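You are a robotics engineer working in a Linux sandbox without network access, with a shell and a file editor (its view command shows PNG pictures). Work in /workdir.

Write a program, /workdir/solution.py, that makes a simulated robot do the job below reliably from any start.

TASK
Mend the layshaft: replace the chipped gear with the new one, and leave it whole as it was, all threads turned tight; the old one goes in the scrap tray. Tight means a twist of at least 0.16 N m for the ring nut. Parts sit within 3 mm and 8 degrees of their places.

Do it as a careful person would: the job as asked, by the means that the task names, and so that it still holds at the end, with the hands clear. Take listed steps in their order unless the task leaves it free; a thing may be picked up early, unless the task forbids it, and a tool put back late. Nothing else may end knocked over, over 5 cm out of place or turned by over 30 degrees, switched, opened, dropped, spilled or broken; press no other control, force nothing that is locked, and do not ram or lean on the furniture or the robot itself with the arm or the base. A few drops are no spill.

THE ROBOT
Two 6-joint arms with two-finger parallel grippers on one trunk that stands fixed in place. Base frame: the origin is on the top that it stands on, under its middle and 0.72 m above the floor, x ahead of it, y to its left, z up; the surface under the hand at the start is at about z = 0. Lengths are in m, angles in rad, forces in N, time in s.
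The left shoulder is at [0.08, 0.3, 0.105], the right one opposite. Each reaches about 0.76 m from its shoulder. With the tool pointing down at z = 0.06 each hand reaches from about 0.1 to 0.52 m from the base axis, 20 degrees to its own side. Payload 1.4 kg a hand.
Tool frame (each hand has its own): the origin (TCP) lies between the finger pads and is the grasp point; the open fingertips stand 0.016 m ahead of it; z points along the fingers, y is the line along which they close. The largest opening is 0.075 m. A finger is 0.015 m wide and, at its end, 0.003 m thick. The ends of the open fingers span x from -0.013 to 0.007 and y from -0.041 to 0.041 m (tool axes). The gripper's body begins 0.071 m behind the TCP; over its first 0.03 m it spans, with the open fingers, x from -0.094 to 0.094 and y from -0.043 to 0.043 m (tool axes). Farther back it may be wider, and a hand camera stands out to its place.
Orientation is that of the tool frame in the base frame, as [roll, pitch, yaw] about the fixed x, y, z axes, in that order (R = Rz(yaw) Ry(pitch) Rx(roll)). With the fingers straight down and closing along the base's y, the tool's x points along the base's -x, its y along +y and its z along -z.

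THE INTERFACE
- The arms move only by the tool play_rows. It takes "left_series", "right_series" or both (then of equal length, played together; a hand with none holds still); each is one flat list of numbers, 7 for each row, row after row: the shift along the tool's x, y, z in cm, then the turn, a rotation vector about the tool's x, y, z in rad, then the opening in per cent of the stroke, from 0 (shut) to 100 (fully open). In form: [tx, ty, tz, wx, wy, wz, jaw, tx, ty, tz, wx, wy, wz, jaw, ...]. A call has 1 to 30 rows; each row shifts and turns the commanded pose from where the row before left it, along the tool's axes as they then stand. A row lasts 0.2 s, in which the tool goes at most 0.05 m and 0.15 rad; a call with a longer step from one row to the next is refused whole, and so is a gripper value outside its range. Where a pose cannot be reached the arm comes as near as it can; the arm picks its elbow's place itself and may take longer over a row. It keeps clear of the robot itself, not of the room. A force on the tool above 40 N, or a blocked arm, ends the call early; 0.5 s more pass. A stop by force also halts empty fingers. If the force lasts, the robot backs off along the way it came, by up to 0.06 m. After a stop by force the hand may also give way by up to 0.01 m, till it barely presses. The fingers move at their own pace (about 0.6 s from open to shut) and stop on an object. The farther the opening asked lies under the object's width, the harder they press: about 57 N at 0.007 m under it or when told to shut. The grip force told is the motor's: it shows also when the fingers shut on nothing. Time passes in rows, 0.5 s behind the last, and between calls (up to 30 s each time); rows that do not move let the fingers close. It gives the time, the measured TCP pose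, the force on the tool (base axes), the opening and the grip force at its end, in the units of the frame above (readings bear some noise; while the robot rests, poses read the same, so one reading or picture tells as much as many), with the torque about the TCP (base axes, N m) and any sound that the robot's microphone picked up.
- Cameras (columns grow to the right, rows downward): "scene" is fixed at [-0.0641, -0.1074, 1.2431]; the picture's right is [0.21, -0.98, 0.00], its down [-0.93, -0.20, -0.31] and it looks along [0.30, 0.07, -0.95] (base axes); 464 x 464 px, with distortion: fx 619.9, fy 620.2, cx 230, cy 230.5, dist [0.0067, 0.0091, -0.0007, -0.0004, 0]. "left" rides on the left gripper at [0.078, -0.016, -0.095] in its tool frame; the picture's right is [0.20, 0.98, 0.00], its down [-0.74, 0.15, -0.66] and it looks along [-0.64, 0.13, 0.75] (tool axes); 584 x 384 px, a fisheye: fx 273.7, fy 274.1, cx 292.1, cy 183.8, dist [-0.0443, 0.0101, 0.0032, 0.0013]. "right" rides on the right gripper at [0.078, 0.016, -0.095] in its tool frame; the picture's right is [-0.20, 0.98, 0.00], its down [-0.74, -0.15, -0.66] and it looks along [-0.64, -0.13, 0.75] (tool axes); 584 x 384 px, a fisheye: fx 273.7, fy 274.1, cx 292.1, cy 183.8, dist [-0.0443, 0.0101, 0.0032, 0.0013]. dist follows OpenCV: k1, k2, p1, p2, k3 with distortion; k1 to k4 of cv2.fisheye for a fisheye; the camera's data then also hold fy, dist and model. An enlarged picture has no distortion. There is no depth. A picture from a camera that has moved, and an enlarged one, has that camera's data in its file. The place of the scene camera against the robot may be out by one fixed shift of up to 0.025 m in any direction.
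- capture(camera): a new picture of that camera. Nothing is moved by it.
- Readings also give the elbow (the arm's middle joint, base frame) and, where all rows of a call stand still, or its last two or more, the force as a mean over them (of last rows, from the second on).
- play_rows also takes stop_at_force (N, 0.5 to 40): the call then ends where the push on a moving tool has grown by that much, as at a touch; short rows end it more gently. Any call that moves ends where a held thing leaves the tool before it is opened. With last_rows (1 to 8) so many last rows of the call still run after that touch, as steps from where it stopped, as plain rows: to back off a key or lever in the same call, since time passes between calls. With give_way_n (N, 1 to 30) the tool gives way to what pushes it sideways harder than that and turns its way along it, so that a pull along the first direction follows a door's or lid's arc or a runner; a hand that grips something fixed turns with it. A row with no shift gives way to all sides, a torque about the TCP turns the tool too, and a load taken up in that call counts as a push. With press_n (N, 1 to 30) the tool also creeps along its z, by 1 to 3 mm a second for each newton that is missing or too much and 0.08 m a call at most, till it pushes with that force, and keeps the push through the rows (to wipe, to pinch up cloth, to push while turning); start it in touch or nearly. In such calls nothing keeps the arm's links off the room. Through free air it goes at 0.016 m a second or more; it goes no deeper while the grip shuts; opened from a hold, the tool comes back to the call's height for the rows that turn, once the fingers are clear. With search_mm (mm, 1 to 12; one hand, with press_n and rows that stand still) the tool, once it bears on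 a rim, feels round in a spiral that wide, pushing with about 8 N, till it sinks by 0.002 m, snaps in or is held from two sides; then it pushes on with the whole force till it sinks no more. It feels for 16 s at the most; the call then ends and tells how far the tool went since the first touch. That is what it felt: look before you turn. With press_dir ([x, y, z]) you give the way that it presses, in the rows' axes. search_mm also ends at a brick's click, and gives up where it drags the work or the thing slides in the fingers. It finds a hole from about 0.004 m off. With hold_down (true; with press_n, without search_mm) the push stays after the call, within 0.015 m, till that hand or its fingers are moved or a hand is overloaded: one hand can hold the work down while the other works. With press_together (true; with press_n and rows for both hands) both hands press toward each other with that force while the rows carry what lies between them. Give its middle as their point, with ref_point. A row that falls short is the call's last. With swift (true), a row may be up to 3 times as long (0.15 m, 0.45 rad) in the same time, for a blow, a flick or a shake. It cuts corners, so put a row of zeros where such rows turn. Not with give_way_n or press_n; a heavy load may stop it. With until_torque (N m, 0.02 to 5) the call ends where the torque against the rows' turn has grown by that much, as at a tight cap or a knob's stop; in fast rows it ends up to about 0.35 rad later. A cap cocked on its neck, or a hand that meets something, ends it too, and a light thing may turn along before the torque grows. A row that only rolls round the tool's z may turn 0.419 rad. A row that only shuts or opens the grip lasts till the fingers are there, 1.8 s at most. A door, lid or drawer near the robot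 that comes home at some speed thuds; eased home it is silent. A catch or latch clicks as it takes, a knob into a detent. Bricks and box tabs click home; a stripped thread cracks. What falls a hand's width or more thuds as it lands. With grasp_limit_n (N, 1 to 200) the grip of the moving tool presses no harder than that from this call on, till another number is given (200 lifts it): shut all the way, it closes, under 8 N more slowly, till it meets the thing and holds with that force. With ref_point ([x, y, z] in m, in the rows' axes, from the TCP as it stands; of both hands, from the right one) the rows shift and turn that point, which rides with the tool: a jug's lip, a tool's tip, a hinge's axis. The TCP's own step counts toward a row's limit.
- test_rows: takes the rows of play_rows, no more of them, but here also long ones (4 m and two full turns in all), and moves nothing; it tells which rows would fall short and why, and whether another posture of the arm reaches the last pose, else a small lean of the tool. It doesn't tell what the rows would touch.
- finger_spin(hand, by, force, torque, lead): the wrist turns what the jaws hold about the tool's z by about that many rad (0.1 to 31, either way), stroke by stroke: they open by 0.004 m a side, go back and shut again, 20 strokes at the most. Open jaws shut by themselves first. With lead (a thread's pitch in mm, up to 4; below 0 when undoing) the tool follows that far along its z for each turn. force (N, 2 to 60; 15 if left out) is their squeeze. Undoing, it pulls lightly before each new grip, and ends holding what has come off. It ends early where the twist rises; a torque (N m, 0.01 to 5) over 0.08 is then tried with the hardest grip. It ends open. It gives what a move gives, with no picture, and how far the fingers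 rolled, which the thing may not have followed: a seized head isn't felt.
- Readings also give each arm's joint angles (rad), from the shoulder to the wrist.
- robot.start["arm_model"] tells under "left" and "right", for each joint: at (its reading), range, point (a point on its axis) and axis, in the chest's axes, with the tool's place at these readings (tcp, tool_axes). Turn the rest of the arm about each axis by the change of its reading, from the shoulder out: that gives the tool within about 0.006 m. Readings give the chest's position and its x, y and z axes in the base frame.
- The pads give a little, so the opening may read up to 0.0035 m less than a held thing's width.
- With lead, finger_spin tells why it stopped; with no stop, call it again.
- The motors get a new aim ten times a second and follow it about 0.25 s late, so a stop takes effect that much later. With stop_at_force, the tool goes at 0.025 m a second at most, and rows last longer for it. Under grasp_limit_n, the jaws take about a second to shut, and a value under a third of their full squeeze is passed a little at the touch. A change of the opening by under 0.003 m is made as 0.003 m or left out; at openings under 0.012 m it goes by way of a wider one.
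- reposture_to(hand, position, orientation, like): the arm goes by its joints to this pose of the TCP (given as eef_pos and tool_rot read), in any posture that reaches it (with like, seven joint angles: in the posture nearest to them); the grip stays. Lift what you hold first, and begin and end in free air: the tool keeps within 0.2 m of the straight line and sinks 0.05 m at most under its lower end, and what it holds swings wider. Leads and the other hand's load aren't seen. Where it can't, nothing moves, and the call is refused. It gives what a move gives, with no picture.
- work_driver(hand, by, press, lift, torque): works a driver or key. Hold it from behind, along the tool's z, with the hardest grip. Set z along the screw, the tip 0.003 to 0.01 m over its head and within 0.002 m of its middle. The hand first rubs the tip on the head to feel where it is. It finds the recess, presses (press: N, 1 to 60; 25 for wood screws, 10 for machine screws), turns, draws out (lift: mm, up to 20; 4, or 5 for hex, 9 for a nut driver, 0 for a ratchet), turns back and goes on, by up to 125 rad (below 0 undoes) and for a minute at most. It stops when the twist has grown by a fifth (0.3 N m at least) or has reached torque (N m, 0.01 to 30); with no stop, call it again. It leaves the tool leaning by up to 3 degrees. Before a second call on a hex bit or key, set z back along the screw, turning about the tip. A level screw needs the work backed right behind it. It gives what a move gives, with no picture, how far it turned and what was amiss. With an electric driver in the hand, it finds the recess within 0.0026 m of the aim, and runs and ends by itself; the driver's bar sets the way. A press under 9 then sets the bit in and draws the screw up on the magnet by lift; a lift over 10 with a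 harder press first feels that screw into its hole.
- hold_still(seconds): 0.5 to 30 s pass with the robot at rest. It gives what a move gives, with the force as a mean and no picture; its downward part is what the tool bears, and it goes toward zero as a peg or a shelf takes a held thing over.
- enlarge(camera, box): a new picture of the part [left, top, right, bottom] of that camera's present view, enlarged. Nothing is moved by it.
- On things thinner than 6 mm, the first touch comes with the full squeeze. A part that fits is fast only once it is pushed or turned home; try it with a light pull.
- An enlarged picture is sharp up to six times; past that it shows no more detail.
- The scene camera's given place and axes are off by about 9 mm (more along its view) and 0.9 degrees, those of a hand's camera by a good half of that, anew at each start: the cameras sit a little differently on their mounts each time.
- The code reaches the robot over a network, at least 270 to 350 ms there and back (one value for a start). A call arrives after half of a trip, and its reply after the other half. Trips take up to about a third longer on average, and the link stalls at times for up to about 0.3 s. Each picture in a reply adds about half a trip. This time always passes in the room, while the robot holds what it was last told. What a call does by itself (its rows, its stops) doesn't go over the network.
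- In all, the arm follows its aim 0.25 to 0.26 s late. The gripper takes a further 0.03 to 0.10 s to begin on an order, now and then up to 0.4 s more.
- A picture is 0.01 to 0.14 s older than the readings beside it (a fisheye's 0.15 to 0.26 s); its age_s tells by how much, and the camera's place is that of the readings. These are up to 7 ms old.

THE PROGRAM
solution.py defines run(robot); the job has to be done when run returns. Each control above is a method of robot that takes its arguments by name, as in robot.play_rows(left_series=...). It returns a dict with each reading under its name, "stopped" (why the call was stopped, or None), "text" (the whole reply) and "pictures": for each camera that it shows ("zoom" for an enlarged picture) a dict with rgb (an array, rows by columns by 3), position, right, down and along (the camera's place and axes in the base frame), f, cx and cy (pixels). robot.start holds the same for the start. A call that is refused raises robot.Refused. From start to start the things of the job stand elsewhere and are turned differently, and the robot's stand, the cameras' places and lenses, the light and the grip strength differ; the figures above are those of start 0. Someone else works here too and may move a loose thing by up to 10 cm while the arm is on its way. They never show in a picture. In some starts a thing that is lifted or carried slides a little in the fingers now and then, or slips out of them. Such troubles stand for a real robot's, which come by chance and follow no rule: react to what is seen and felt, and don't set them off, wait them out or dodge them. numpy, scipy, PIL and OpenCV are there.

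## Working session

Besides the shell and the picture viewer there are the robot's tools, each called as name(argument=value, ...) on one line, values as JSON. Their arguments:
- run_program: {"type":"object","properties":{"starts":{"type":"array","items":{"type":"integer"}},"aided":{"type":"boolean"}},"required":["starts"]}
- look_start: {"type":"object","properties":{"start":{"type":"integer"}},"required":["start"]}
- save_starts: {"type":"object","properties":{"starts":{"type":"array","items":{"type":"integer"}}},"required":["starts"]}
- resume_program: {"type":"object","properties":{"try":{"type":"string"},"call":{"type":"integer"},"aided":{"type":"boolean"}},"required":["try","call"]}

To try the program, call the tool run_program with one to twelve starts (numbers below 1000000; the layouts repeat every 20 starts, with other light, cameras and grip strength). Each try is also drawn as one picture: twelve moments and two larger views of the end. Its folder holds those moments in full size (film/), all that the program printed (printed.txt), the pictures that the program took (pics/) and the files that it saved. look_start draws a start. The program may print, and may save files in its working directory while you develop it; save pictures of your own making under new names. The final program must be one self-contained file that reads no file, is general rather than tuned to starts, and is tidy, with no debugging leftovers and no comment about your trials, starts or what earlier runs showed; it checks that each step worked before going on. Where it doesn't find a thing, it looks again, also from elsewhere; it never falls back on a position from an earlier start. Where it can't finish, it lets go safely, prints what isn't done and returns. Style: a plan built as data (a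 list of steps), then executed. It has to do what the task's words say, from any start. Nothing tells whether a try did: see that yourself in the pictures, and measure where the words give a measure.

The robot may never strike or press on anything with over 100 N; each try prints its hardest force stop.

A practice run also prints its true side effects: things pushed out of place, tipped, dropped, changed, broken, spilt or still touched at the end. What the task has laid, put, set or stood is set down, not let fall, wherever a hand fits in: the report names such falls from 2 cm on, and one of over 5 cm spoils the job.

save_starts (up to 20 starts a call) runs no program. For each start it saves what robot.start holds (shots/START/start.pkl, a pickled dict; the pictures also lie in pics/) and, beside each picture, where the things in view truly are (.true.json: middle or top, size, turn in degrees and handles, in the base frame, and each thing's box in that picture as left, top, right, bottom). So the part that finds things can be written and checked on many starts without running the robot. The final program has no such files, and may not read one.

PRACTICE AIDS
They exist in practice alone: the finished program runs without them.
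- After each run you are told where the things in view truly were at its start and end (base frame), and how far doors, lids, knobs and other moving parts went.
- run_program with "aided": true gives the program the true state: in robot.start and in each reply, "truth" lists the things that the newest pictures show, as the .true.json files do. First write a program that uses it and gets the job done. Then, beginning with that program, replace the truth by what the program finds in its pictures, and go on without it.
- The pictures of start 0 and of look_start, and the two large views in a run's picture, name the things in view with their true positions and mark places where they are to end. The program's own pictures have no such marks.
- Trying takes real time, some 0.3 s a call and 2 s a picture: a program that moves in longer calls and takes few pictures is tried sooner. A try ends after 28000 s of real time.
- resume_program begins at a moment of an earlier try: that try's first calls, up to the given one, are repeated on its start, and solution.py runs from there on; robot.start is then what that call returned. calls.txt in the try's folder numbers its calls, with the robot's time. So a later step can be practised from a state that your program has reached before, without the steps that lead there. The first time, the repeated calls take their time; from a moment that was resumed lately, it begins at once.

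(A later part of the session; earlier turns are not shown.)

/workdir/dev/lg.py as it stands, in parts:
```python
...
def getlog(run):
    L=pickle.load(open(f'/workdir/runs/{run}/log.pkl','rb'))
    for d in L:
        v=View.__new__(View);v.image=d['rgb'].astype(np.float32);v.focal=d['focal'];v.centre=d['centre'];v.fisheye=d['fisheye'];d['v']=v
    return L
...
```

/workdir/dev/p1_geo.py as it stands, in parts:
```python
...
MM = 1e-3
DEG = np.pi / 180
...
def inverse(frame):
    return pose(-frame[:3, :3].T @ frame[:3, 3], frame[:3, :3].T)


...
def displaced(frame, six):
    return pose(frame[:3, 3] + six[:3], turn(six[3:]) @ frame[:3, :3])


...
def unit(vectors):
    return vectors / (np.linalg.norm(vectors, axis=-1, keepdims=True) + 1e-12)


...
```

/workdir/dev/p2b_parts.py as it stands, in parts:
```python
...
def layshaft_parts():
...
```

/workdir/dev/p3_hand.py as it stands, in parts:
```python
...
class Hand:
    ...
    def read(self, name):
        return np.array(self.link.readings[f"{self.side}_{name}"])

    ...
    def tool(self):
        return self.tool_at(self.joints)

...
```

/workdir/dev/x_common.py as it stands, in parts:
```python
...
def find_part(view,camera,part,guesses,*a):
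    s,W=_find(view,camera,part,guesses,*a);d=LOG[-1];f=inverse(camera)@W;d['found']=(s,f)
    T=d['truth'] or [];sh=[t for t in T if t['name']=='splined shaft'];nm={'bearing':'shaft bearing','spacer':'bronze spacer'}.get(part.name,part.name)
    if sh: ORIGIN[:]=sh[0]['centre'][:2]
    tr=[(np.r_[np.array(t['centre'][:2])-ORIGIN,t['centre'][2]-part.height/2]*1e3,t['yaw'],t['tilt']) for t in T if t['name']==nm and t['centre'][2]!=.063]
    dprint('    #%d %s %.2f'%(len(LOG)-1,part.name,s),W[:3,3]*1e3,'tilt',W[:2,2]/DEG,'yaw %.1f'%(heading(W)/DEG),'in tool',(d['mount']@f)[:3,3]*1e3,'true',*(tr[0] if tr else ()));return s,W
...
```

View /workdir/m0.png

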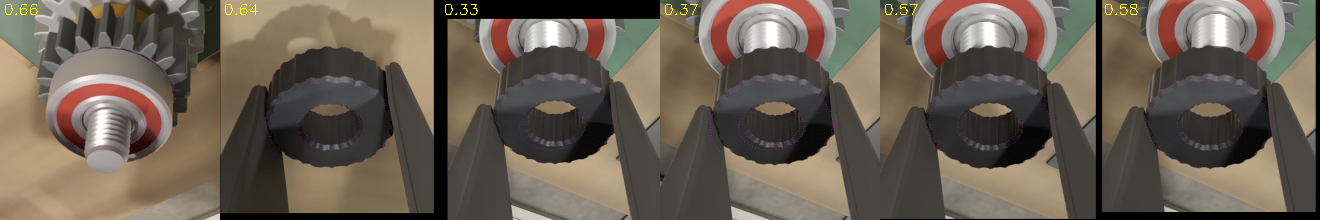

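```bash
cd /workdir; cat > dev/t33.py <<'E'
exec(open('/workdir/dev/lg.py').read())
P=layshaft_parts()
L=getlog('025_start45')
for i in (101,102):
    d=L[i];part=P[d['part']];guess=d['guess'];cam=d['cam'];tool=cam@inverse(d['mount'])
    for depth,tilts in ((6,range(-24,25,8)),(9,range(-24,25,8)),(12,range(-24,25,8)),(12,range(-24,25,12)),(12,[0])):
        ray=unit(guess[:3,3]-cam[:3,3]);t=time.time()
        G=[displaced(guess,np.r_[ray*s,tool[:3,1]*a*DEG]) for s in np.arange(-depth*MM,depth*MM+MM,3*MM) for a in tilts]
        s,f=find_part(d['v'],cam,part,G,12*MM)
        print(i,depth,len(tilts),'%.2f'%s,(inverse(tool)@f)[:3,3]*1e3,f[:2,2]/DEG,'%.1fs'%(time.time()-t))
E
python3 dev/t33.py
```

```text
101 6 7 0.35 [ 2.94 -0.48 21.38] [-1.45  2.52] 0.5s
101 9 7 0.59 [ 0.25  0.09 25.12] [ 0.64 -1.78] 0.6s
101 12 7 0.60 [ 0.03  0.04 25.4 ] [ 0.87 -1.85] 0.7s
101 12 5 0.60 [ 0.03  0.04 25.4 ] [ 0.87 -1.85] 0.5s
101 12 1 0.60 [ 0.03  0.04 25.4 ] [ 0.87 -1.85] 0.3s
102 6 7 0.37 [ 3.57 -0.39 20.4 ] [-0.3   1.85] 0.5s
102 9 7 0.59 [ 0.09  0.05 25.31] [ 0.42 -1.59] 0.6s
102 12 7 0.59 [-0.12  0.   25.58] [ 0.8  -1.34] 0.7s
102 12 5 0.59 [-0.12  0.   25.58] [ 0.8  -1.34] 0.5s
102 12 1 0.59 [-0.12  0.   25.58] [ 0.8  -1.34] 0.3s
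```

```bash
cd /workdir; ls; wc -l dev/p*.py; cat dev/build.sh
```

```text
dev
m0.png
m1.png
pics
runs
shots
solution.py
start0
  125 dev/p1_geo.py
  246 dev/p2_vis.py
  275 dev/p2b_parts.py
  259 dev/p3_hand.py
  587 dev/p4_job.py
 1492 total
cd /workdir; cat dev/p1_geo.py dev/p2_vis.py dev/p2b_parts.py dev/p3_hand.py dev/p4_job.py dev/x_common.py "$@" > solution.py
```

```bash
cd /workdir; cat dev/p4_job.py
```

```text
# ---------------------------------------------------------------- gripping

PLAINLY_ALIKE = 0.42
GRIP_FORCE = 40
HARDEST_GRIP = 200
PAD = 13 * MM
WAIST = 6 * MM
ASKEW = 12 * DEG
MAT_TOP = 14 * MM
BOARD_BACK = 150 * MM
CLEATS = np.array([[72, 20], [20, 82]]) * MM
CLEAT_TOP = 20 * MM
MAT_SPOTS = ((10, 170), (10, 240), (-60, 170), (75, 205), (-25, 305), (45, 305), (-60, 240))
BOARD_SPOTS = product((10, 80, -60, -105), (-140, -210, -280))
SPOTS = ([np.r_[np.multiply(spot, MM), MAT_TOP] for spot in MAT_SPOTS]
         + [np.r_[np.multiply(spot, MM), BOARD_TOP] for spot in BOARD_SPOTS])
LOOKOUTS = np.array(list(product((60, -70), range(-280, 281, 140)))) * MM
LEANS = np.arange(0, 33, 2) * DEG
THREAD_START = 121.5 * MM
THREAD_PITCH = 1.25 * MM
SWING = np.linspace(-60, 60, 19) * DEG
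TIGHT = 0.22


def gripping(frame, yaw, lean):
    """The tool's pose for holding a part by its rim, the fingertips just over its foot."""
    rotation = pointing(yaw, lean)
    rise = (TIP_AHEAD - PAD) * (np.cos(lean) - 1) + 6 * MM * np.sin(lean)
    return pose(apply(frame, UP * WAIST) + UP * rise - rotation @ (UP * PAD), rotation)


def gripper_hull(opening):
    """Points on the outside of the fingers and the gripper's body."""
    finger = np.array([[-5, 3, 16], [6, 3, 16], [-15, 7, 3], [7, 7, 3], [-30, 14, -24], [7, 14, -24]])
    finger = finger * MM + [0, opening / 2, 0]
    body = np.array(list(product(np.linspace(-94, 94, 9), (-50, -25, 0, 25, 50), (-71, -101))))
    return np.vstack([finger, finger * [1, -1, 1], body * MM])


def distance_to_block(points, frame, half_sides, rounding, top):
    beyond = np.abs(apply(inverse(frame), points)[:, :2]) - half_sides
    aside = np.linalg.norm(np.maximum(beyond, 0), axis=1) - rounding
    return np.hypot(np.maximum(aside, 0), np.maximum(points[:, 2] - top, 0))


def tilt(frame):
    return np.arccos(np.clip(frame[2, 2], -1, 1))


def on_shaft(frame):
    return np.linalg.norm(frame[:2, 3]) < 6 * MM


def seated(part):
    return np.linalg.norm(part.frame[:3, 3] - UP * part.seat) < 2.2 * MM and tilt(part.frame) < 4 * DEG


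def resting(hand, part, held, position):
    """The pose of a held part at a position that suits the wrist; on the shaft, in mesh.

    A part that is held askew is brought as near to level as the hand can lean.
    """
    tool = inverse(held)
    ahead, _, down = turn(-UP * heading(tool)) @ tool[:3, 2]
    lean = np.arctan2(ahead, -down)
    slant = 0.0 if on_shaft(pose(position)) else lean - np.clip(lean, -24 * DEG, 36 * DEG)
    yaw = hand.facing(position) - heading(tool)
    if part.teeth and on_shaft(pose(position)):
        yaw -= wrap(yaw - SPLINE_YAW, SPLINE_PITCH)
    tipped = turn(UP * (yaw + heading(tool))) @ turn([0, slant, 0]) @ turn(-UP * heading(tool))
    return pose(position + UP * abs(np.sin(slant)) * part.diameter / 2, tipped)


def at_ease(hand, grip):
    """Tells whether the hand reaches a grip with room to come, to go and to correct."""
    if on_shaft(grip @ pose(UP * PAD)):
        raised = at_height(grip, CLEAR_HEIGHT + TIP_AHEAD + 2 * MM)
        return hand.reaches(grip, raised, raised @ twist([0, 0, 0, 0, 3 * DEG, 0]))
    outward = unit((grip[:3, 3] - hand.foot) * [1, 1, 0]) * 15 * MM
    return (hand.reaches(grip, *(shifted(grip, outward + UP * z * MM) for z in (-12, 35)))
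            and any(map(hand.reaches, raisings(grip))))


# ---------------------------------------------------------------- the job

class Job:
    """What is known of the bench, and the steps that work on it."""

    def __init__(self, robot):
        link = Link(robot)
        self.hands = {side: Hand(link, side) for side in ("left", "right")}
        self.parts = layshaft_parts()
        self.parts["new gear"].lose(pose([0, -PLATE_HALF[1] - 50 * MM, 0]))
        self.tray = None
        self.blocked = []
        self.busy = None

    def use(self, hand):
        """Sends the other hand home before this one works."""
        if self.busy is not hand:
            self.park()
        self.busy = hand
        return hand

    def park(self):
        if self.busy is not None:
            self.busy.jaw = STROKE
            self.busy.travel(self.busy.tool_at(self.busy.home))
            self.busy = None

    def nearest_hand(self, position):
        return min(self.hands.values(), key=lambda hand: np.linalg.norm(hand.foot[:2] - position[:2]))

    # Looking

    def examine(self, hand, part, guess, reach=8 * MM, depth=3 * MM, tilts=(0,)):
        """The part's pose from a close look at where it is thought to be, or None."""
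        view = hand.look_at(apply(guess, UP * part.height / 2), part.diameter / 2 + reach + 4 * MM)
        camera = hand.camera
        ray = unit(guess[:3, 3] - camera[:3, 3])
        guesses = [displaced(guess, np.r_[ray * step, hand.tool[:3, 1] * angle])
                   for step in np.arange(-depth, depth + MM, 3 * MM) for angle in tilts]
        score, frame = find_part(view, camera, part, guesses, reach)
        least = ALIKE if on_shaft(guess) or hand.load else PLAINLY_ALIKE
        return frame if score > least else None

    def examine_lump(self, hand, part, middle):
        """The pose of the part, lying any way round near this point, or None."""
        view = hand.look_at(middle, part.diameter / 2 + 24 * MM)
        guesses = attitudes(part, middle, hand.camera[:3, 3])
        _, rough = find_part(view, hand.camera, part, guesses, 18 * MM, part.diameter / 55)
        return self.examine(hand, part, rough, 4 * MM, 15 * MM)

    def lookouts(self, near, hand=None):
        """Pictures of the bench: first of the place near, then of all others."""
        for spot in sorted([near[:2], *LOOKOUTS], key=lambda spot: np.linalg.norm(spot - near[:2])):
            looker = hand or self.nearest_hand(spot)
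            away = np.r_[spot, 0] - looker.foot
            distance = np.linalg.norm(away)
            if distance < 0.55:
                tips = looker.foot + unit(away) * np.clip(distance - 0.04, 0.18, 0.38) + UP * 0.14
                view_pose = pose(tips, pointing(looker.facing(tips), 4 * DEG))
                self.use(looker).travel(looker.aloft(view_pose @ pose(-UP * TIP_AHEAD)))
                yield looker, looker.look(), np.r_[spot, 0]

    def search_shaft(self, part):
        """The part's pose on the shaft, looked for from its seat upward, or None."""
        hand = self.use(self.nearest_hand(np.zeros(3)))
        hand.travel(hand.aloft(gripping(pose(UP * SHAFT_TOP), hand.bearing(np.zeros(3)), 0)))
        hand.sight()
        for z in np.arange(part.seat, SHAFT_TOP + 5 * MM, 8 * MM):
            frame = self.examine(hand, part, upright(UP * z, SPLINE_YAW))
            if frame is not None and on_shaft(frame):
                return frame
        return None

    def plausible(self, part, point, eye):
        """Tells whether something seen at this point can be the part, not a thing already known."""
        sight = np.linspace(point, eye, 60)
        misled = sum(np.linalg.norm(point - miss) < 15 * MM for miss in part.misses)
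        return (point[0] < BOARD_BACK + 40 * MM and abs(point[1]) < 0.45 and misled < 3 and
                all(distance_to_block(sight, *block).min() > 0 for block in self.round_things(part)))

    def candidates(self, hand, view, part, near):
        """Close looks at the likeliest places in a picture of the bench."""
        camera, eye = hand.camera, hand.camera[:3, 3]
        flat = spot_flat(view, camera, part, near)
        for guess in [guess for guess in flat if self.plausible(part, guess[:3, 3], eye)][:3]:
            yield self.examine(hand, part, guess, depth=9 * MM)
        lumps = spot_lumps(view, camera, part, near)
        for middle in [middle for middle in lumps if self.plausible(part, middle, eye)][:3]:
            yield self.examine_lump(hand, part, middle)

    def search_bench(self, part):
        """The pose of a part that lies loose, or None."""
        for hand, view, spot in self.lookouts(part.last_seen[:3, 3]):
            for frame in self.candidates(hand, view, part, spot):
                if frame is not None and self.plausible(part, frame[:3, 3], hand.camera[:3, 3]):
                    return frame
        return None

    def locate(self, name):
        """The part of that name, searched for if its place is not known, and laid flat if need be."""
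        part = self.parts[name]
        if part.frame is None and np.linalg.norm(part.last_seen[:2, 3]) < part.diameter:
            part.frame = self.search_shaft(part)
        if part.frame is None:
            part.frame = self.search_bench(part)
        if part.frame is None:
            raise Trouble(f"the {name} is nowhere to be seen")
        if tilt(part.frame) > ASKEW and not on_shaft(part.frame):
            self.lay_by(self.fetch(part, self.free_spots(part)))
        return part

    def search_tray(self, hand=None):
        """The middle of the tray's floor, from a new look."""
        near = self.tray[:3, 3] if self.tray is not None else self.hands["right"].foot * [-0.1, 0.7, 0]
        for looker, view, spot in self.lookouts(near, hand):
            tray = find_tray(view, looker.camera, spot)
            if tray is not None:
                self.tray = tray
                return tray[:3, 3] + UP * TRAY_FLOOR
        raise Trouble("the scrap tray is nowhere to be seen")

    def in_tray(self, part):
        place = apply(inverse(self.tray), part.frame[:3, 3])
        return (np.abs(place[:2]) < TRAY_HALF - 20 * MM).all() and place[2] < TRAY_FLOOR + 14 * MM

    def confirm(self, hand, part, guess):
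        """Takes a close look at a part that is not held, and notes where it is."""
        if on_shaft(guess):
            hand.sight()
        part.frame = self.examine(hand, part, guess, 12 * MM, 6 * MM)
        if part.frame is None:
            part.lose(guess)
            part.misses.append(guess[:3, 3])
            raise Trouble(f"the {part.name} is not where it should be")

    def regard(self, hand):
        """Measures how the part sits in the fingers; tells whether it was seen."""
        part, guess = hand.load, hand.tool @ hand.held
        frame = self.examine(hand, part, guess, 5 * MM)
        if frame is None:
            frame = self.examine(hand, part, guess, 12 * MM, 6 * MM, np.arange(-24, 25, 8) * DEG)
        if frame is not None:
            part.frame, hand.held = frame, inverse(hand.tool) @ frame
        return frame is not None

    # Handling

    def round_things(self, part):
        """The shaft with its stack and the loose parts other than this one, as blocks."""
        return [(np.eye(4), 0, 29 * MM, SHAFT_TOP)] + [
            (pose(other.frame[:3, 3] * [1, 1, 0]), 0, other.diameter / 2, other.frame[2, 3] + other.height)
            for other in self.parts.values()
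            if other is not part and other.frame is not None and not on_shaft(other.frame)]

    def obstacles(self, part):
        """All that stands on the board but this part, as blocks."""
        tray = [] if self.tray is None else [(self.tray, TRAY_HALF, 2 * MM, TRAY_RIM)]
        cleats = [(np.eye(4), half_sides, 0, CLEAT_TOP) for half_sides in CLEATS]
        return [(np.eye(4), PLATE_HALF, 0, PLATE_TOP), *cleats, *tray, *self.round_things(part)]

    def clearance(self, tool, part):
        """How far the gripper, open for this part, stays from all that is not right under it."""
        points = apply(tool, gripper_hull(part.diameter + 14 * MM))
        under = apply(tool, [UP * PAD]) * [1, 1, 0]
        to_leaflet = (max(BOARD_BACK, under[0, 0] + 10 * MM) + points[:, 2] / 2 - points[:, 0]).min()
        return min([to_leaflet] + [distance_to_block(points, *block).min() for block in self.obstacles(part)
                                   if distance_to_block(under, *block)[0] > 0])

    def free_spots(self, part):
        """The places on the mat, then on the board, that have room for the part."""
        blocks = self.obstacles(part) + [(pose(spot * [1, 1, 0]), 0, 25 * MM, 1) for spot in self.blocked]
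        return [spot for spot in SPOTS
                if all(distance_to_block(spot[None], *block)[0] > 42 * MM for block in blocks)]

    def can_lay(self, hand, part, held, position):
        """Tells whether the hand can bring a part that it holds so to this position."""
        grip = resting(hand, part, held, position) @ inverse(held)
        return self.clearance(grip, part) > 5 * MM and at_ease(hand, grip)

    def choose_grip(self, part, positions):
        """The hand, yaw and lean that best take the part from its place to one of the positions."""
        options, place = [], part.frame[:3, 3]
        for hand, lean, roll in product(self.hands.values(), LEANS, np.arange(-100, 101, 10) * DEG):
            yaw = hand.bearing(place) + roll
            start = gripping(part.frame, yaw, lean)
            clearance = self.clearance(start, part)
            if clearance > 0 and abs(start[:3, 1] @ part.frame[:3, 2]) < 0.1:
                held = inverse(start) @ part.frame
                end = resting(hand, part, held, positions[0]) @ inverse(held)
                stretch = max(np.linalg.norm((tool[:3, 3] - hand.foot)[:2]) for tool in (start, end))
                cost = (lean + 0.1 * abs(roll) + 0.4 * abs(wrap(heading(end) - hand.facing(end[:3, 3])))
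                        + 40 * max(0, 15 * MM - clearance) + 10 * max(0, stretch - 0.43)
                        + 2 * DEG * (hand is not self.busy))
                options.append((cost, hand, yaw, lean, start, held))
        for _, hand, yaw, lean, start, held in sorted(options, key=lambda option: option[0]):
            if at_ease(hand, start) and any(self.can_lay(hand, part, held, p) for p in positions):
                return hand, yaw, lean
        raise Trouble(f"no hand reaches both the {part.name} and its place")

    def fetch(self, part, positions):
        """Takes a part from wherever it is, in a grip fit for one of the positions; gives the hand."""
        hand, yaw, lean = self.choose_grip(part, positions)
        self.use(hand).jaw = STROKE
        grip = gripping(part.frame, yaw, lean)
        mounted = on_shaft(part.frame)
        hand.travel(hand.aloft(grip) if mounted else shifted(grip, UP * 30 * MM))
        self.confirm(hand, part, part.frame)
        grip = gripping(pose(UP * part.frame[2, 3]) if mounted else part.frame, yaw, lean)
        hand.jaw = min(part.diameter + 14 * MM, STROKE)
        hand.descend(grip)
        hand.settle(grip)
        hand.set_jaw(0, grasp_limit_n=GRIP_FORCE)
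        if not hand.grips(part):
            raise Trouble(f"the fingers missed the {part.name}")
        hand.load, hand.held = part, inverse(hand.tool) @ part.frame
        if mounted:
            self.slide(hand, at_height(grip @ hand.held, CLEAR_HEIGHT - 2 * MM))
        else:
            hand.move(shifted(grip, UP * 25 * MM), pace=8 * MM, bound=True)
        if not self.regard(hand):
            raise Trouble(f"the {part.name} is not seen in the fingers")
        return hand

    def slide(self, hand, goal):
        """Takes the held part along the shaft to the goal, rocking it where it catches."""
        part, grip = hand.load, inverse(hand.held)
        way = np.sign(goal[2, 3] - (hand.tool @ hand.held)[2, 3])
        goal = goal.copy()
        for rocking in (1.0, 1.5, 2.0, 2.5, 3.0, 0):
            hand.feel(shifted(goal, UP * way * 2 * MM) @ grip)
            *aside, z = (hand.tool @ hand.held)[:3, 3]
            if way * (goal[2, 3] - z) < 1.8 * MM:
                return
            goal[:2, 3] = np.clip(goal[:2, 3] - aside, -3 * MM, 3 * MM)
            phases = np.linspace(0, 4 * np.pi, 25)
            sizes = rocking * np.sin(phases / 4)
            hand.move(*(displaced(at_height(goal, z + way * 2.5 * MM), np.r_[
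                size * MM * np.cos(phase), size * MM * np.sin(phase), 0, 0, 0,
                size * 4 * DEG * np.sin(phase / 2) * bool(part.teeth)]) @ grip
                for size, phase in zip(sizes, phases)), bound=True)
        raise Trouble(f"the {part.name} catches on the shaft")

    def release(self, hand):
        """Opens the fingers, draws them up and looks how the part was left."""
        part, hand.load = hand.load, None
        guess = hand.tool @ hand.held
        part.lose(guess)
        hand.set_jaw(part.diameter + 10 * MM)
        tool = hand.tool_at(hand.aim)
        hand.move(hand.aloft(tool) if on_shaft(guess) else shifted(tool, UP * 30 * MM),
                  pace=10 * MM, bound=True)
        hand.set_jaw(STROKE)
        self.confirm(hand, part, guess)

    def set_down(self, hand, position):
        """Lowers the held part, level, till it touches, and lets go."""
        part = hand.load
        hand.travel(resting(hand, part, hand.held, position + UP * 32 * MM) @ inverse(hand.held))
        self.regard(hand)
        goal = resting(hand, part, hand.held, position) @ inverse(hand.held)
        hand.settle(at_height(goal, hand.tool[2, 3]))
        hand.feel(shifted(goal, -UP * 12 * MM))
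        if hand.tool[2, 3] > goal[2, 3] + 9 * MM:
            self.blocked.append(position)
            raise Trouble(f"something lies where the {part.name} was to go")
        self.release(hand)

    def put_on(self, hand, z):
        """Lines the held part up over the shaft and lets it down to the height z.

        It comes down to the shaft's top in short steps, each of which takes out the arm's drift.
        """
        part, hover = hand.load, UP * (SHAFT_TOP + 8 * MM)
        hand.travel(hand.aloft(resting(hand, part, hand.held, hover) @ inverse(hand.held)))
        for _ in range(4):
            hand.sight()
            if not self.regard(hand):
                raise Trouble(f"the {part.name} is not seen in the fingers")
            goal = resting(hand, part, hand.held, hover)
            if (np.abs(difference(goal, part.frame)) < [MM, MM, 4 * MM, DEG, DEG, 2 * DEG]).all():
                break
            hand.move(goal @ inverse(hand.held), pace=3 * MM)
        for _ in range(12):
            height = (hand.tool @ hand.held)[2, 3]
            if height < SHAFT_TOP + 1.5 * MM:
                break
            hand.move(at_height(goal, height - 1.5 * MM) @ inverse(hand.held))
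        self.slide(hand, at_height(goal, z))

    def stance(self, nut):
        """Brings a hand over the nut; gives it and its pose for any height and roll."""
        for lean, hand in product(LEANS, self.hands.values()):
            def grip(z, roll):
                return gripping(pose(UP * z), hand.bearing(np.zeros(3)) + roll, lean)
            held = inverse(grip(0, SWING[-1]))
            if (hand.reaches(*(grip(SHAFT_TOP + 2 * MM, roll) for roll in SWING[::9]))
                    and any(self.can_lay(hand, nut, held, spot) for spot in self.free_spots(nut))):
                self.use(hand).jaw = nut.diameter + 10 * MM
                hand.travel(hand.aloft(grip(nut.seat, 0)))
                self.confirm(hand, nut, nut.frame)
                hand.descend(grip(max(nut.frame[2, 3], nut.seat), 0))
                return hand, grip
        raise Trouble(f"no hand can turn the {nut.name}")

    def stroke(self, hand, grip, nut, rolls, look, press=0.0, **options):
        """Takes the nut anew and turns it through these rolls; gives the reason of a stop."""
        if hand.jaw == 0:
            hand.set_jaw(nut.diameter + 10 * MM)
        z, roll = nut.frame[2, 3], wrap(heading(hand.tool) - hand.bearing(np.zeros(3)))
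        hand.move(*(grip(z, back) for back in np.linspace(roll, rolls[0], len(SWING))), pace=5 * MM)
        if look:
            self.confirm(hand, nut, nut.frame)
            z = max(nut.frame[2, 3], nut.seat)
        hand.settle(grip(z, rolls[0]))
        hand.set_jaw(0, grasp_limit_n=HARDEST_GRIP)
        if not hand.grips(nut):
            raise Trouble(f"the fingers missed the {nut.name}")
        hand.held = inverse(hand.tool) @ pose(UP * z)
        heights = np.maximum(z + THREAD_PITCH * (rolls - rolls[0]) / (2 * np.pi), nut.seat)
        nut.frame = pose(UP * heights[-1])
        return hand.move(*map(grip, heights - press, rolls), bound=True, **options)

    def lay_by(self, hand):
        """Takes the held part off the shaft, if it is on it, and lays it on a free place."""
        part, frame = hand.load, hand.tool @ hand.held
        if on_shaft(frame) and frame[2, 3] < SHAFT_TOP + 3 * MM:
            self.slide(hand, at_height(frame, CLEAR_HEIGHT - 2 * MM))
        for spot in self.free_spots(part):
            if self.can_lay(hand, part, hand.held, spot):
                return self.set_down(hand, spot)
        raise Trouble(f"there is no free place for the {part.name}")

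    def let_go(self):
        """Lays down what the working hand holds and draws the hand up, open."""
        hand = self.busy
        if hand is None:
            return
        for _ in range(3):
            if hand.load:
                attempt(self.lay_by, hand)
        if hand.load:
            hand.feel(at_height(hand.tool, TIP_AHEAD))
            attempt(self.release, hand)
        hand.set_jaw(max(hand.jaw, hand.width + 12 * MM))
        hand.move(hand.aloft(hand.tool), pace=10 * MM)
        hand.set_jaw(STROKE)

    # The steps; each goes on from whatever state it meets

    def survey(self, side):
        """Finds the plate with one hand and calibrates that arm and its camera on it."""
        hand = self.use(self.hands[side])
        hand.uncalibrate()
        hand.set_jaw(STROKE)

        def sighting(roll, height, box, short=0.0):
            yaw = hand.bearing(np.zeros(3)) + roll * DEG * hand.sign
            tips = pose(UP * height * MM + unit(hand.foot) * short, pointing(yaw))
            hand.move(hand.aloft(tips @ pose(-UP * TIP_AHEAD)))
            view = hand.look(box)
            camera = locate_camera(view, hand.camera)
            if camera is not None and box:
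                camera = anchor_camera(view, camera, self.parts["ring nut"])
            if camera is None:
                return None
            hand.believe(camera)
            return view, hand.joints, camera

        for x, y, yaw in ((0.25, 0.16, -55), (0.2, 0.1, -25), (0.3, 0.18, -80)):
            hand.base = np.eye(4)
            hand.travel(pose([x, y * hand.sign, 0.2], pointing(yaw * DEG * hand.sign, 18 * DEG)))
            plate = find_plate(hand.look(), hand.camera, (0.25, 0))
            if plate is not None:
                hand.base = inverse(plate)
                if sighting(0, 170, None, 20 * MM):
                    break
        else:
            raise Trouble("the shaft's plate is not in sight")
        sightings = list(filter(None, (sighting(roll, height, WORK_BOX) for roll, height in (
            (0, 160), (50, 155), (25, 144), (-25, 144), (-50, 155), (0, 140)))))
        if len(sightings) < 4:
            raise Trouble("the shaft's plate is seen too poorly")
        hand.mount, agreeing = fit_mount([view for view, *_ in sightings], hand.mount, hand.width)
        if agreeing < 0.3 or hand.calibrate(sightings) > 2.5:
            raise Trouble(f"the {side} arm's pictures and readings do not agree")

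    def take_stock(self, name):
        """Finds the scrap tray and the spare part before anything is taken apart."""
        self.search_tray()
        self.locate(name)

    def unscrew(self, name):
        """Turns the nut till a light pull lifts it, and lays it on the mat."""
        nut = self.locate(name)
        if not on_shaft(nut.frame):
            return
        hand, grip = self.stance(nut)
        for count in range(36):
            self.stroke(hand, grip, nut, SWING, look=count % 3 == 2)
            z, before = nut.frame[2, 3], hand.tool[2, 3]
            if z > THREAD_START - 1.5 * MM:
                hand.move(grip(z + 4.5 * MM, SWING[-1]), pace=2 * MM, bound=True)
                if hand.tool[2, 3] - before > 2.8 * MM:
                    break
                hand.move(grip(z, SWING[-1]), bound=True)
        else:
            raise Trouble(f"the {name} does not come off")
        hand.load = nut
        hand.feel(hand.aloft(grip(z, SWING[-1])))
        self.regard(hand)
        self.lay_by(hand)

    def set_aside(self, name):
        part = self.locate(name)
        if on_shaft(part.frame):
            self.lay_by(self.fetch(part, self.free_spots(part)[:3]))

    def scrap(self, name):
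        part = self.locate(name)
        if not self.in_tray(part):
            hand = self.fetch(part, [apply(self.tray, UP * TRAY_FLOOR)])
            self.set_down(hand, self.search_tray(hand))
            self.search_tray(hand)
            if not self.in_tray(part):
                raise Trouble(f"the {name} does not lie in the tray")

    def mount(self, name):
        part = self.locate(name)
        if not seated(part):
            hand = self.fetch(part, [UP * part.seat])
            self.put_on(hand, part.seat)
            self.release(hand)
        if not seated(part):
            raise Trouble(f"the {name} does not sit in its place")

    def screw_on(self, name):
        """Runs the nut down its thread till it resists a new grip with more than the twist asked."""
        nut = self.locate(name)
        if not on_shaft(nut.frame):
            hand = self.fetch(nut, [UP * THREAD_START])
            self.put_on(hand, THREAD_START - 0.6 * MM)
            hand.sight()
            if not self.regard(hand) or np.linalg.norm(nut.frame[:3, 3] - UP * THREAD_START) > 2 * MM:
                raise Trouble(f"the {name} does not sit on the start of its thread")
            self.release(hand)
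        hand, grip = self.stance(nut)
        running = [0.0]
        for count in range(40):
            press = 2 * MM * (nut.frame[2, 3] > THREAD_START - 1.5 * MM)
            if not self.stroke(hand, grip, nut, -SWING, count % 3 == 2, press, until_torque=TIGHT):
                running.append(hand.read("wrist_torque")[2])
                continue
            self.stroke(hand, grip, nut, -SWING[:3], look=True)
            if hand.read("wrist_torque")[2] - np.median(running) > TIGHT:
                break
        else:
            raise Trouble(f"the {name} does not get tight")
        hand.load = nut
        self.release(hand)
        if not seated(nut):
            self.unscrew(name)
            raise Trouble(f"the {name} jammed short of its seat")


PLAN = [
    (Job.survey, "left"),
    (Job.survey, "right"),
    (Job.take_stock, "new gear"),
    (Job.unscrew, "ring nut"),
    (Job.set_aside, "bearing"),
    (Job.set_aside, "small gear"),
    (Job.set_aside, "spacer"),
    (Job.scrap, "chipped gear"),
    (Job.mount, "new gear"),
    (Job.mount, "spacer"),
    (Job.mount, "small gear"),
    (Job.mount, "bearing"),
    (Job.screw_on, "ring nut"),
]
ATTEMPTS = 8


def attempt(action, *arguments):
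    """Tells whether the action worked, and prints why if it did not."""
    try:
        action(*arguments)
    except (Trouble, ValueError, cv2.error) as trouble:
        print(f"{action.__name__}: {trouble}")
        return False
    return True


def run(robot):
    job = Job(robot)
    for number, (step, subject) in enumerate(PLAN):
        for _ in range(ATTEMPTS):
            if attempt(step, job, subject):
                break
            attempt(job.let_go)
        else:
            print("Not done:", "; ".join(f"{step.__name__} {subject}" for step, subject in PLAN[number:]))
            break
    attempt(job.park)
```

```bash
cd /workdir; cat dev/p1_geo.py dev/p3_hand.py
```

```text
"""Replaces the chipped gear of a gearbox layshaft.

All work is planned in the shaft's frame: origin on the bench under the shaft, z up.
Each hand finds its own joint and camera errors from pictures of the shaft's green plate.
"""
from itertools import product

import cv2
import numpy as np
from scipy.ndimage import gaussian_filter1d
from scipy.optimize import least_squares
from scipy.spatial.transform import Rotation

MM = 1e-3
DEG = np.pi / 180
UP = np.array([0.0, 0.0, 1.0])


class Trouble(Exception):
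    """A step did not work."""


# ---------------------------------------------------------------- geometry

def pose(position=(0, 0, 0), rotation=np.eye(3)):
    frame = np.eye(4)
    frame[:3, :3], frame[:3, 3] = rotation, position
    return frame


def inverse(frame):
    return pose(-frame[:3, :3].T @ frame[:3, 3], frame[:3, :3].T)


def turn(vector):
    return cv2.Rodrigues(np.asarray(vector, float))[0]


def turn_vector(rotation):
    return Rotation.from_matrix(rotation).as_rotvec()


def twist(six):
    return pose(six[:3], turn(six[3:6]))


def apply(frame, points):
    return np.asarray(points) @ frame[:3, :3].T + frame[:3, 3]


def shifted(frame, by):
    return pose(frame[:3, 3] + by, frame[:3, :3])


def at_height(frame, z):
    return shifted(frame, UP * (z - frame[2, 3]))


def difference(goal, frame):
    """Shift and turn, in the outer axes, that lead from frame to goal."""
    return np.r_[goal[:3, 3] - frame[:3, 3], turn_vector(goal[:3, :3] @ frame[:3, :3].T)]


def displaced(frame, six):
    return pose(frame[:3, 3] + six[:3], turn(six[3:]) @ frame[:3, :3])


def upright(position, yaw=0.0):
    return pose(position, turn(UP * yaw))


def heading(frame):
    return np.arctan2(-frame[0, 1], frame[1, 1])


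def pointing(yaw, lean=0.0):
    """Tool axes with the fingers down, leaning away from the camera about their closing line."""
    return turn(UP * yaw) @ turn([0, -lean, 0]) @ np.diag([-1.0, 1.0, -1.0])


def wrap(angle, period=2 * np.pi):
    return (angle + period / 2) % period - period / 2


def unit(vectors):
    return vectors / (np.linalg.norm(vectors, axis=-1, keepdims=True) + 1e-12)


class Chain:
    """Kinematics of one arm in the base frame."""
    JOINTS = [0, 1, 3, 4, 5, 6]

    def __init__(self, model, chest):
        self.home, self.limits, points, axes = (
            np.array(model[key], float)[self.JOINTS] for key in ("at", "range", "point", "axis"))
        self.points, self.axes = points + chest, unit(axes)
        self.tool = pose(np.add(model["tcp"], chest),
                         Rotation.from_matrix(np.transpose(model["tool_axes"])).as_matrix())

    def walk(self, joints):
        """The tool's pose and its Jacobian."""
        frame, points, axes = np.eye(4), [], []
        for point, axis, angle in zip(self.points, self.axes, joints - self.home):
            points.append(apply(frame, point))
            axes.append(frame[:3, :3] @ axis)
            rotation = turn(axis * angle)
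            frame = frame @ pose(point - rotation @ point, rotation)
        frame = frame @ self.tool
        return frame, np.c_[np.cross(axes, frame[:3, 3] - points), axes].T

    def forward(self, joints):
        return self.walk(joints)[0]

    def solve(self, goal, joints):
        """The joint angles nearest to the given ones that reach the goal, or None."""
        joints = np.array(joints)
        for _ in range(40):
            frame, jacobian = self.walk(joints)
            error = difference(goal, frame)
            if np.abs(error).max() < 1e-5:
                return joints
            step = np.linalg.solve(jacobian.T @ jacobian + 1e-6 * np.eye(6), jacobian.T @ error)
            joints += step * min(1.0, 0.4 / np.abs(step).max())
        return None


# ---------------------------------------------------------------- the arms

STROKE = 75 * MM
WORK_BOX = [172, 0, 412, 240]
CLEAR_HEIGHT = 138 * MM
JOINT_MARGIN = 0.03
PLAY = np.r_[[0.35 * MM] * 3, [0.12 * DEG] * 3]


def raisings(tool, height=CLEAR_HEIGHT):
    """A tool's pose with the fingertips at least so high, leaning more and more about them."""
    tips = tool @ pose(UP * TIP_AHEAD)
    tips[2, 3] = max(tips[2, 3], height)
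    return [tips @ twist([0, 0, 0, 0, -lean, 0]) @ pose(-UP * TIP_AHEAD)
            for lean in np.arange(0, 61, 2) * DEG]


class Link:
    """The robot with its newest readings."""

    def __init__(self, robot):
        self.robot, self.readings = robot, robot.start

    def call(self, control, **arguments):
        try:
            self.readings = {**self.readings, **getattr(self.robot, control)(**arguments)}
        except self.robot.Refused as refusal:
            raise Trouble(f"{control} was refused: {refusal}") from refusal
        return self.readings


class Hand:
    """One arm, moved by the true pose of its tool in the shaft's frame."""

    def __init__(self, link, side):
        self.link, self.side = link, side
        self.sign = 1 if side == "left" else -1
        start = link.robot.start
        self.chain = Chain(start["arm_model"][side], np.array(start["chest position"]))
        told = pose(start[side + "_eef_pos"],
                    Rotation.from_euler("xyz", start[side + "_tool_rot"]).as_matrix())
        self.lens = View(start["pictures"][side])
        self.told_mount = inverse(told) @ self.lens.told
        self.jaw = STROKE
        self.aim = self.home = self.joints
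        self.load, self.held = None, None
        self.uncalibrate()

    def uncalibrate(self):
        self.base, self.mount, self.doubt = np.eye(4), self.told_mount, 4 * DEG
        self.offsets, self.tip, self.fix = np.zeros(6), np.zeros(3), np.zeros(6)

    def read(self, name):
        return np.array(self.link.readings[f"{self.side}_{name}"])

    @property
    def joints(self):
        return self.read("joint angles")[Chain.JOINTS]

    @property
    def width(self):
        return float(self.read("width"))

    @property
    def tool(self):
        return self.tool_at(self.joints)

    @property
    def camera(self):
        return self.tool @ self.mount

    @property
    def foot(self):
        return apply(self.base, self.chain.points[0]) * [1, 1, 0]

    def tool_at(self, joints):
        frame = self.base @ self.chain.forward(joints + self.offsets) @ pose(self.tip)
        return displaced(frame, self.fix)

    def bearing(self, position):
        """The direction from the arm's foot to a position."""
        away = np.asarray(position) - self.foot
        return np.arctan2(away[1], away[0])

    def facing(self, position):
        """The yaw for work at a position: outward, or aside where the camera would meet the arm."""
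        distance = np.linalg.norm((position - self.foot)[:2])
        return self.bearing(position) - self.sign * np.arccos(min(1.0, distance / 0.235))

    def solve(self, goal, margin=0.0):
        """Joint readings for a tool pose; None if it is out of reach."""
        seed = self.chain.home.copy()
        outward = self.bearing(goal[:3, 3])
        seed[0] = self.chain.axes[0, 2] * wrap(outward - heading(self.base @ pose(
            rotation=pointing(0))))
        seed[5] = self.chain.axes[5, 2] * wrap(heading(goal) - outward)
        joints = self.chain.solve(
            inverse(self.base) @ displaced(goal, -self.fix) @ pose(-self.tip), seed)
        camera_to_foot = np.linalg.norm((apply(goal, self.mount[:3, 3]) - self.foot)[:2])
        if joints is None or joints[2] < 0.3 + 4 * margin or camera_to_foot < 0.085 + margin / 2:
            return None
        low, high = self.chain.limits.T
        both = np.array([joints, joints - self.offsets])
        return both[1] if np.minimum(both - low, high - both).min() > margin + self.doubt else None

    def reaches(self, *goals):
        return all(self.solve(goal, JOINT_MARGIN) is not None for goal in goals)

    def rows(self, path):
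        """Rows that lead through these joint angles, with the present opening."""
        rows, opening = [], float(np.clip(100 * self.jaw / STROKE, 0, 100))
        for start, end in zip(path, path[1:]):
            for pieces in range(1, 100):
                frames = [self.chain.forward(q) for q in np.linspace(start, end, pieces + 1)]
                steps = [inverse(a) @ b for a, b in zip(frames, frames[1:])]
                steps = np.array([np.r_[s[:3, 3] * 100, turn_vector(s[:3, :3])] for s in steps])
                if (np.linalg.norm(steps.reshape(-1, 2, 3), axis=2) < [4.5, 0.145]).all():
                    break
            rows += [np.round(step, 6).tolist() + [opening] for step in steps]
        return rows

    def play(self, path, **options):
        """Follows a path of joint angles; gives the reason if the robot stopped short."""
        rows, stopped = self.rows(path), None
        for first in range(0, len(rows), 30):
            series = {self.side + "_series": sum(rows[first:first + 30], [])}
            stopped = self.link.call("play_rows", **series, **options)["stopped"]
            if stopped:
                break
        self.aim, tool = path[-1], self.tool
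        if np.linalg.norm((self.tool_at(self.aim) - tool)[:3, 3]) > 14 * MM:
            stopped = stopped or "fell short"
        if stopped:
            passed = np.vstack([np.linspace(a, b, 6) for a, b in zip(path, path[1:])])
            self.aim = min(passed, key=lambda joints: np.linalg.norm(
                difference(self.tool_at(joints), tool) * [1, 1, 1, 0.1, 0.1, 0.1]))
        if self.load and not self.grips(self.load):
            part, self.load = self.load, None
            part.lose(self.tool_at(path[0]) @ self.held)
            raise Trouble(f"the {part.name} slipped out of the fingers")
        return stopped

    def move(self, *goals, pace=30 * MM, bound=False, **options):
        """Goes straight from goal to goal, by pace in each row.

        A free hand starts from where it is, which takes out its lag. One that is bound to
        the work starts from where it was last sent, so that its push does not add up.
        """
        path = [self.aim if bound else self.joints]
        frame = self.tool_at(path[0])
        for goal in goals:
            gap = difference(goal, frame)
            pieces = int(max(np.linalg.norm(gap[:3]) / pace, np.linalg.norm(gap[3:]) / 0.13)) + 1
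            stops = [self.solve(displaced(frame, gap * (k + 1) / pieces)) for k in range(pieces)]
            if stops[-1] is None:
                raise Trouble(f"the {self.side} hand does not reach a pose")
            path += [joints for joints in stops if joints is not None]
            frame = goal
        return self.play(path, **options)

    def aloft(self, tool, height=CLEAR_HEIGHT):
        """This pose with the fingertips at least so high, leaning as the wrist needs."""
        for margin, raised in product((JOINT_MARGIN, 0), raisings(tool, height)):
            if self.solve(raised, margin) is not None:
                return raised
        raise Trouble(f"the {self.side} hand cannot be raised there")

    def travel(self, goal):
        """Goes up, across and down to the goal."""
        over = [self.aloft(self.tool), self.aloft(goal)]
        if np.linalg.norm((goal - self.tool)[:2, 3]) < 20 * MM:
            over = []
        if self.move(*over, goal):
            raise Trouble(f"the {self.side} hand was stopped on its way")

    def feel(self, goal):
        """Goes up or down to the goal, or till it touches something.

        The joints' friction can pass for a touch, so a stop counts only if going on gains nothing.
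        """
        for count in range(8):
            before = self.tool[2, 3]
            if not self.move(goal, pace=3 * MM, bound=True, stop_at_force=13):
                return
            if count and abs(self.tool[2, 3] - before) < 0.8 * MM:
                return

    def settle(self, goal):
        """Takes out what lag is left, where it is more than the joints' friction explains."""
        for _ in range(2):
            if np.linalg.norm(difference(goal, self.tool)[:3]) > 2 * MM:
                self.move(goal)

    def descend(self, goal):
        """Lines the open fingers up over the goal and lowers them to it."""
        self.settle(self.aloft(at_height(goal, self.tool[2, 3]), 0))
        self.move(self.aloft(shifted(goal, UP * 16 * MM), 0), pace=10 * MM)
        self.feel(goal)
        if np.linalg.norm((goal - self.tool)[:3, 3]) > 6 * MM:
            raise Trouble(f"the {self.side} hand is held up on its way down")

    def set_jaw(self, width, **options):
        self.jaw = min(width, STROKE)
        self.play([self.aim, self.aim], **options)

    def grips(self, part):
        return abs(self.width - part.diameter + MM) < 4 * MM

    def look(self, box=None):
        if box is None:
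            return View(self.link.call("capture", camera=self.side)["pictures"][self.side])
        return View(self.link.call("enlarge", camera=self.side, box=box)["pictures"]["zoom"])

    def look_at(self, point, radius):
        """An enlarged picture of what lies within this radius of a point."""
        point = apply(inverse(self.camera), point)
        half = int(np.clip(self.lens.focal[0] * radius / np.linalg.norm(point), 40, 150))
        last = np.array(self.lens.image.shape[1::-1]) - 2 * half
        corner = np.clip(self.lens.project(point) - half, 0, last).astype(int)
        return self.look([*corner.tolist(), *(corner + 2 * half).tolist()])

    def believe(self, camera):
        """Takes this camera pose as the true one here and near by."""
        self.fix = np.zeros(6)
        self.fix = difference(camera @ inverse(self.mount), self.tool)

    def sight(self):
        """Takes out the joints' play by a picture of the plate, where enough of that shows."""
        self.fix = np.zeros(6)
        expected = self.camera
        for box in (WORK_BOX, None):
            view = self.look(box)
            camera = locate_camera(view, expected)
            if camera is not None:
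                self.believe(fit_plate(view, camera, (2, 2, 1),
                                       lambda moved: difference(moved, expected) / PLAY)[1])
                return

    def calibrate(self, sightings):
        """Fits the joints' zeros and the arm's place to the sightings of the plate."""
        base = self.base
        spread = np.r_[[3 * DEG] * 6, 30 * MM, 30 * MM, MM, 5 * DEG, [MM] * 3]
        noise = np.r_[[0.7 * MM] * 3, [0.25 * DEG] * 3]

        def adopt(x):
            self.offsets, self.base, self.tip = x[:6], upright(x[6:9], x[9]) @ base, x[10:]
            self.base[2, 3], self.fix = x[8], np.zeros(6)

        def residuals(x):
            adopt(x)
            return np.concatenate([difference(camera @ inverse(self.mount), self.tool_at(joints))
                                   / noise for _, joints, camera in sightings] + [x / spread])

        fit = least_squares(residuals, np.zeros(13), x_scale=spread, loss="soft_l1", f_scale=2)
        adopt(fit.x)
        self.doubt = 0.0
        return np.sqrt(np.mean(fit.fun[:-13] ** 2))
```

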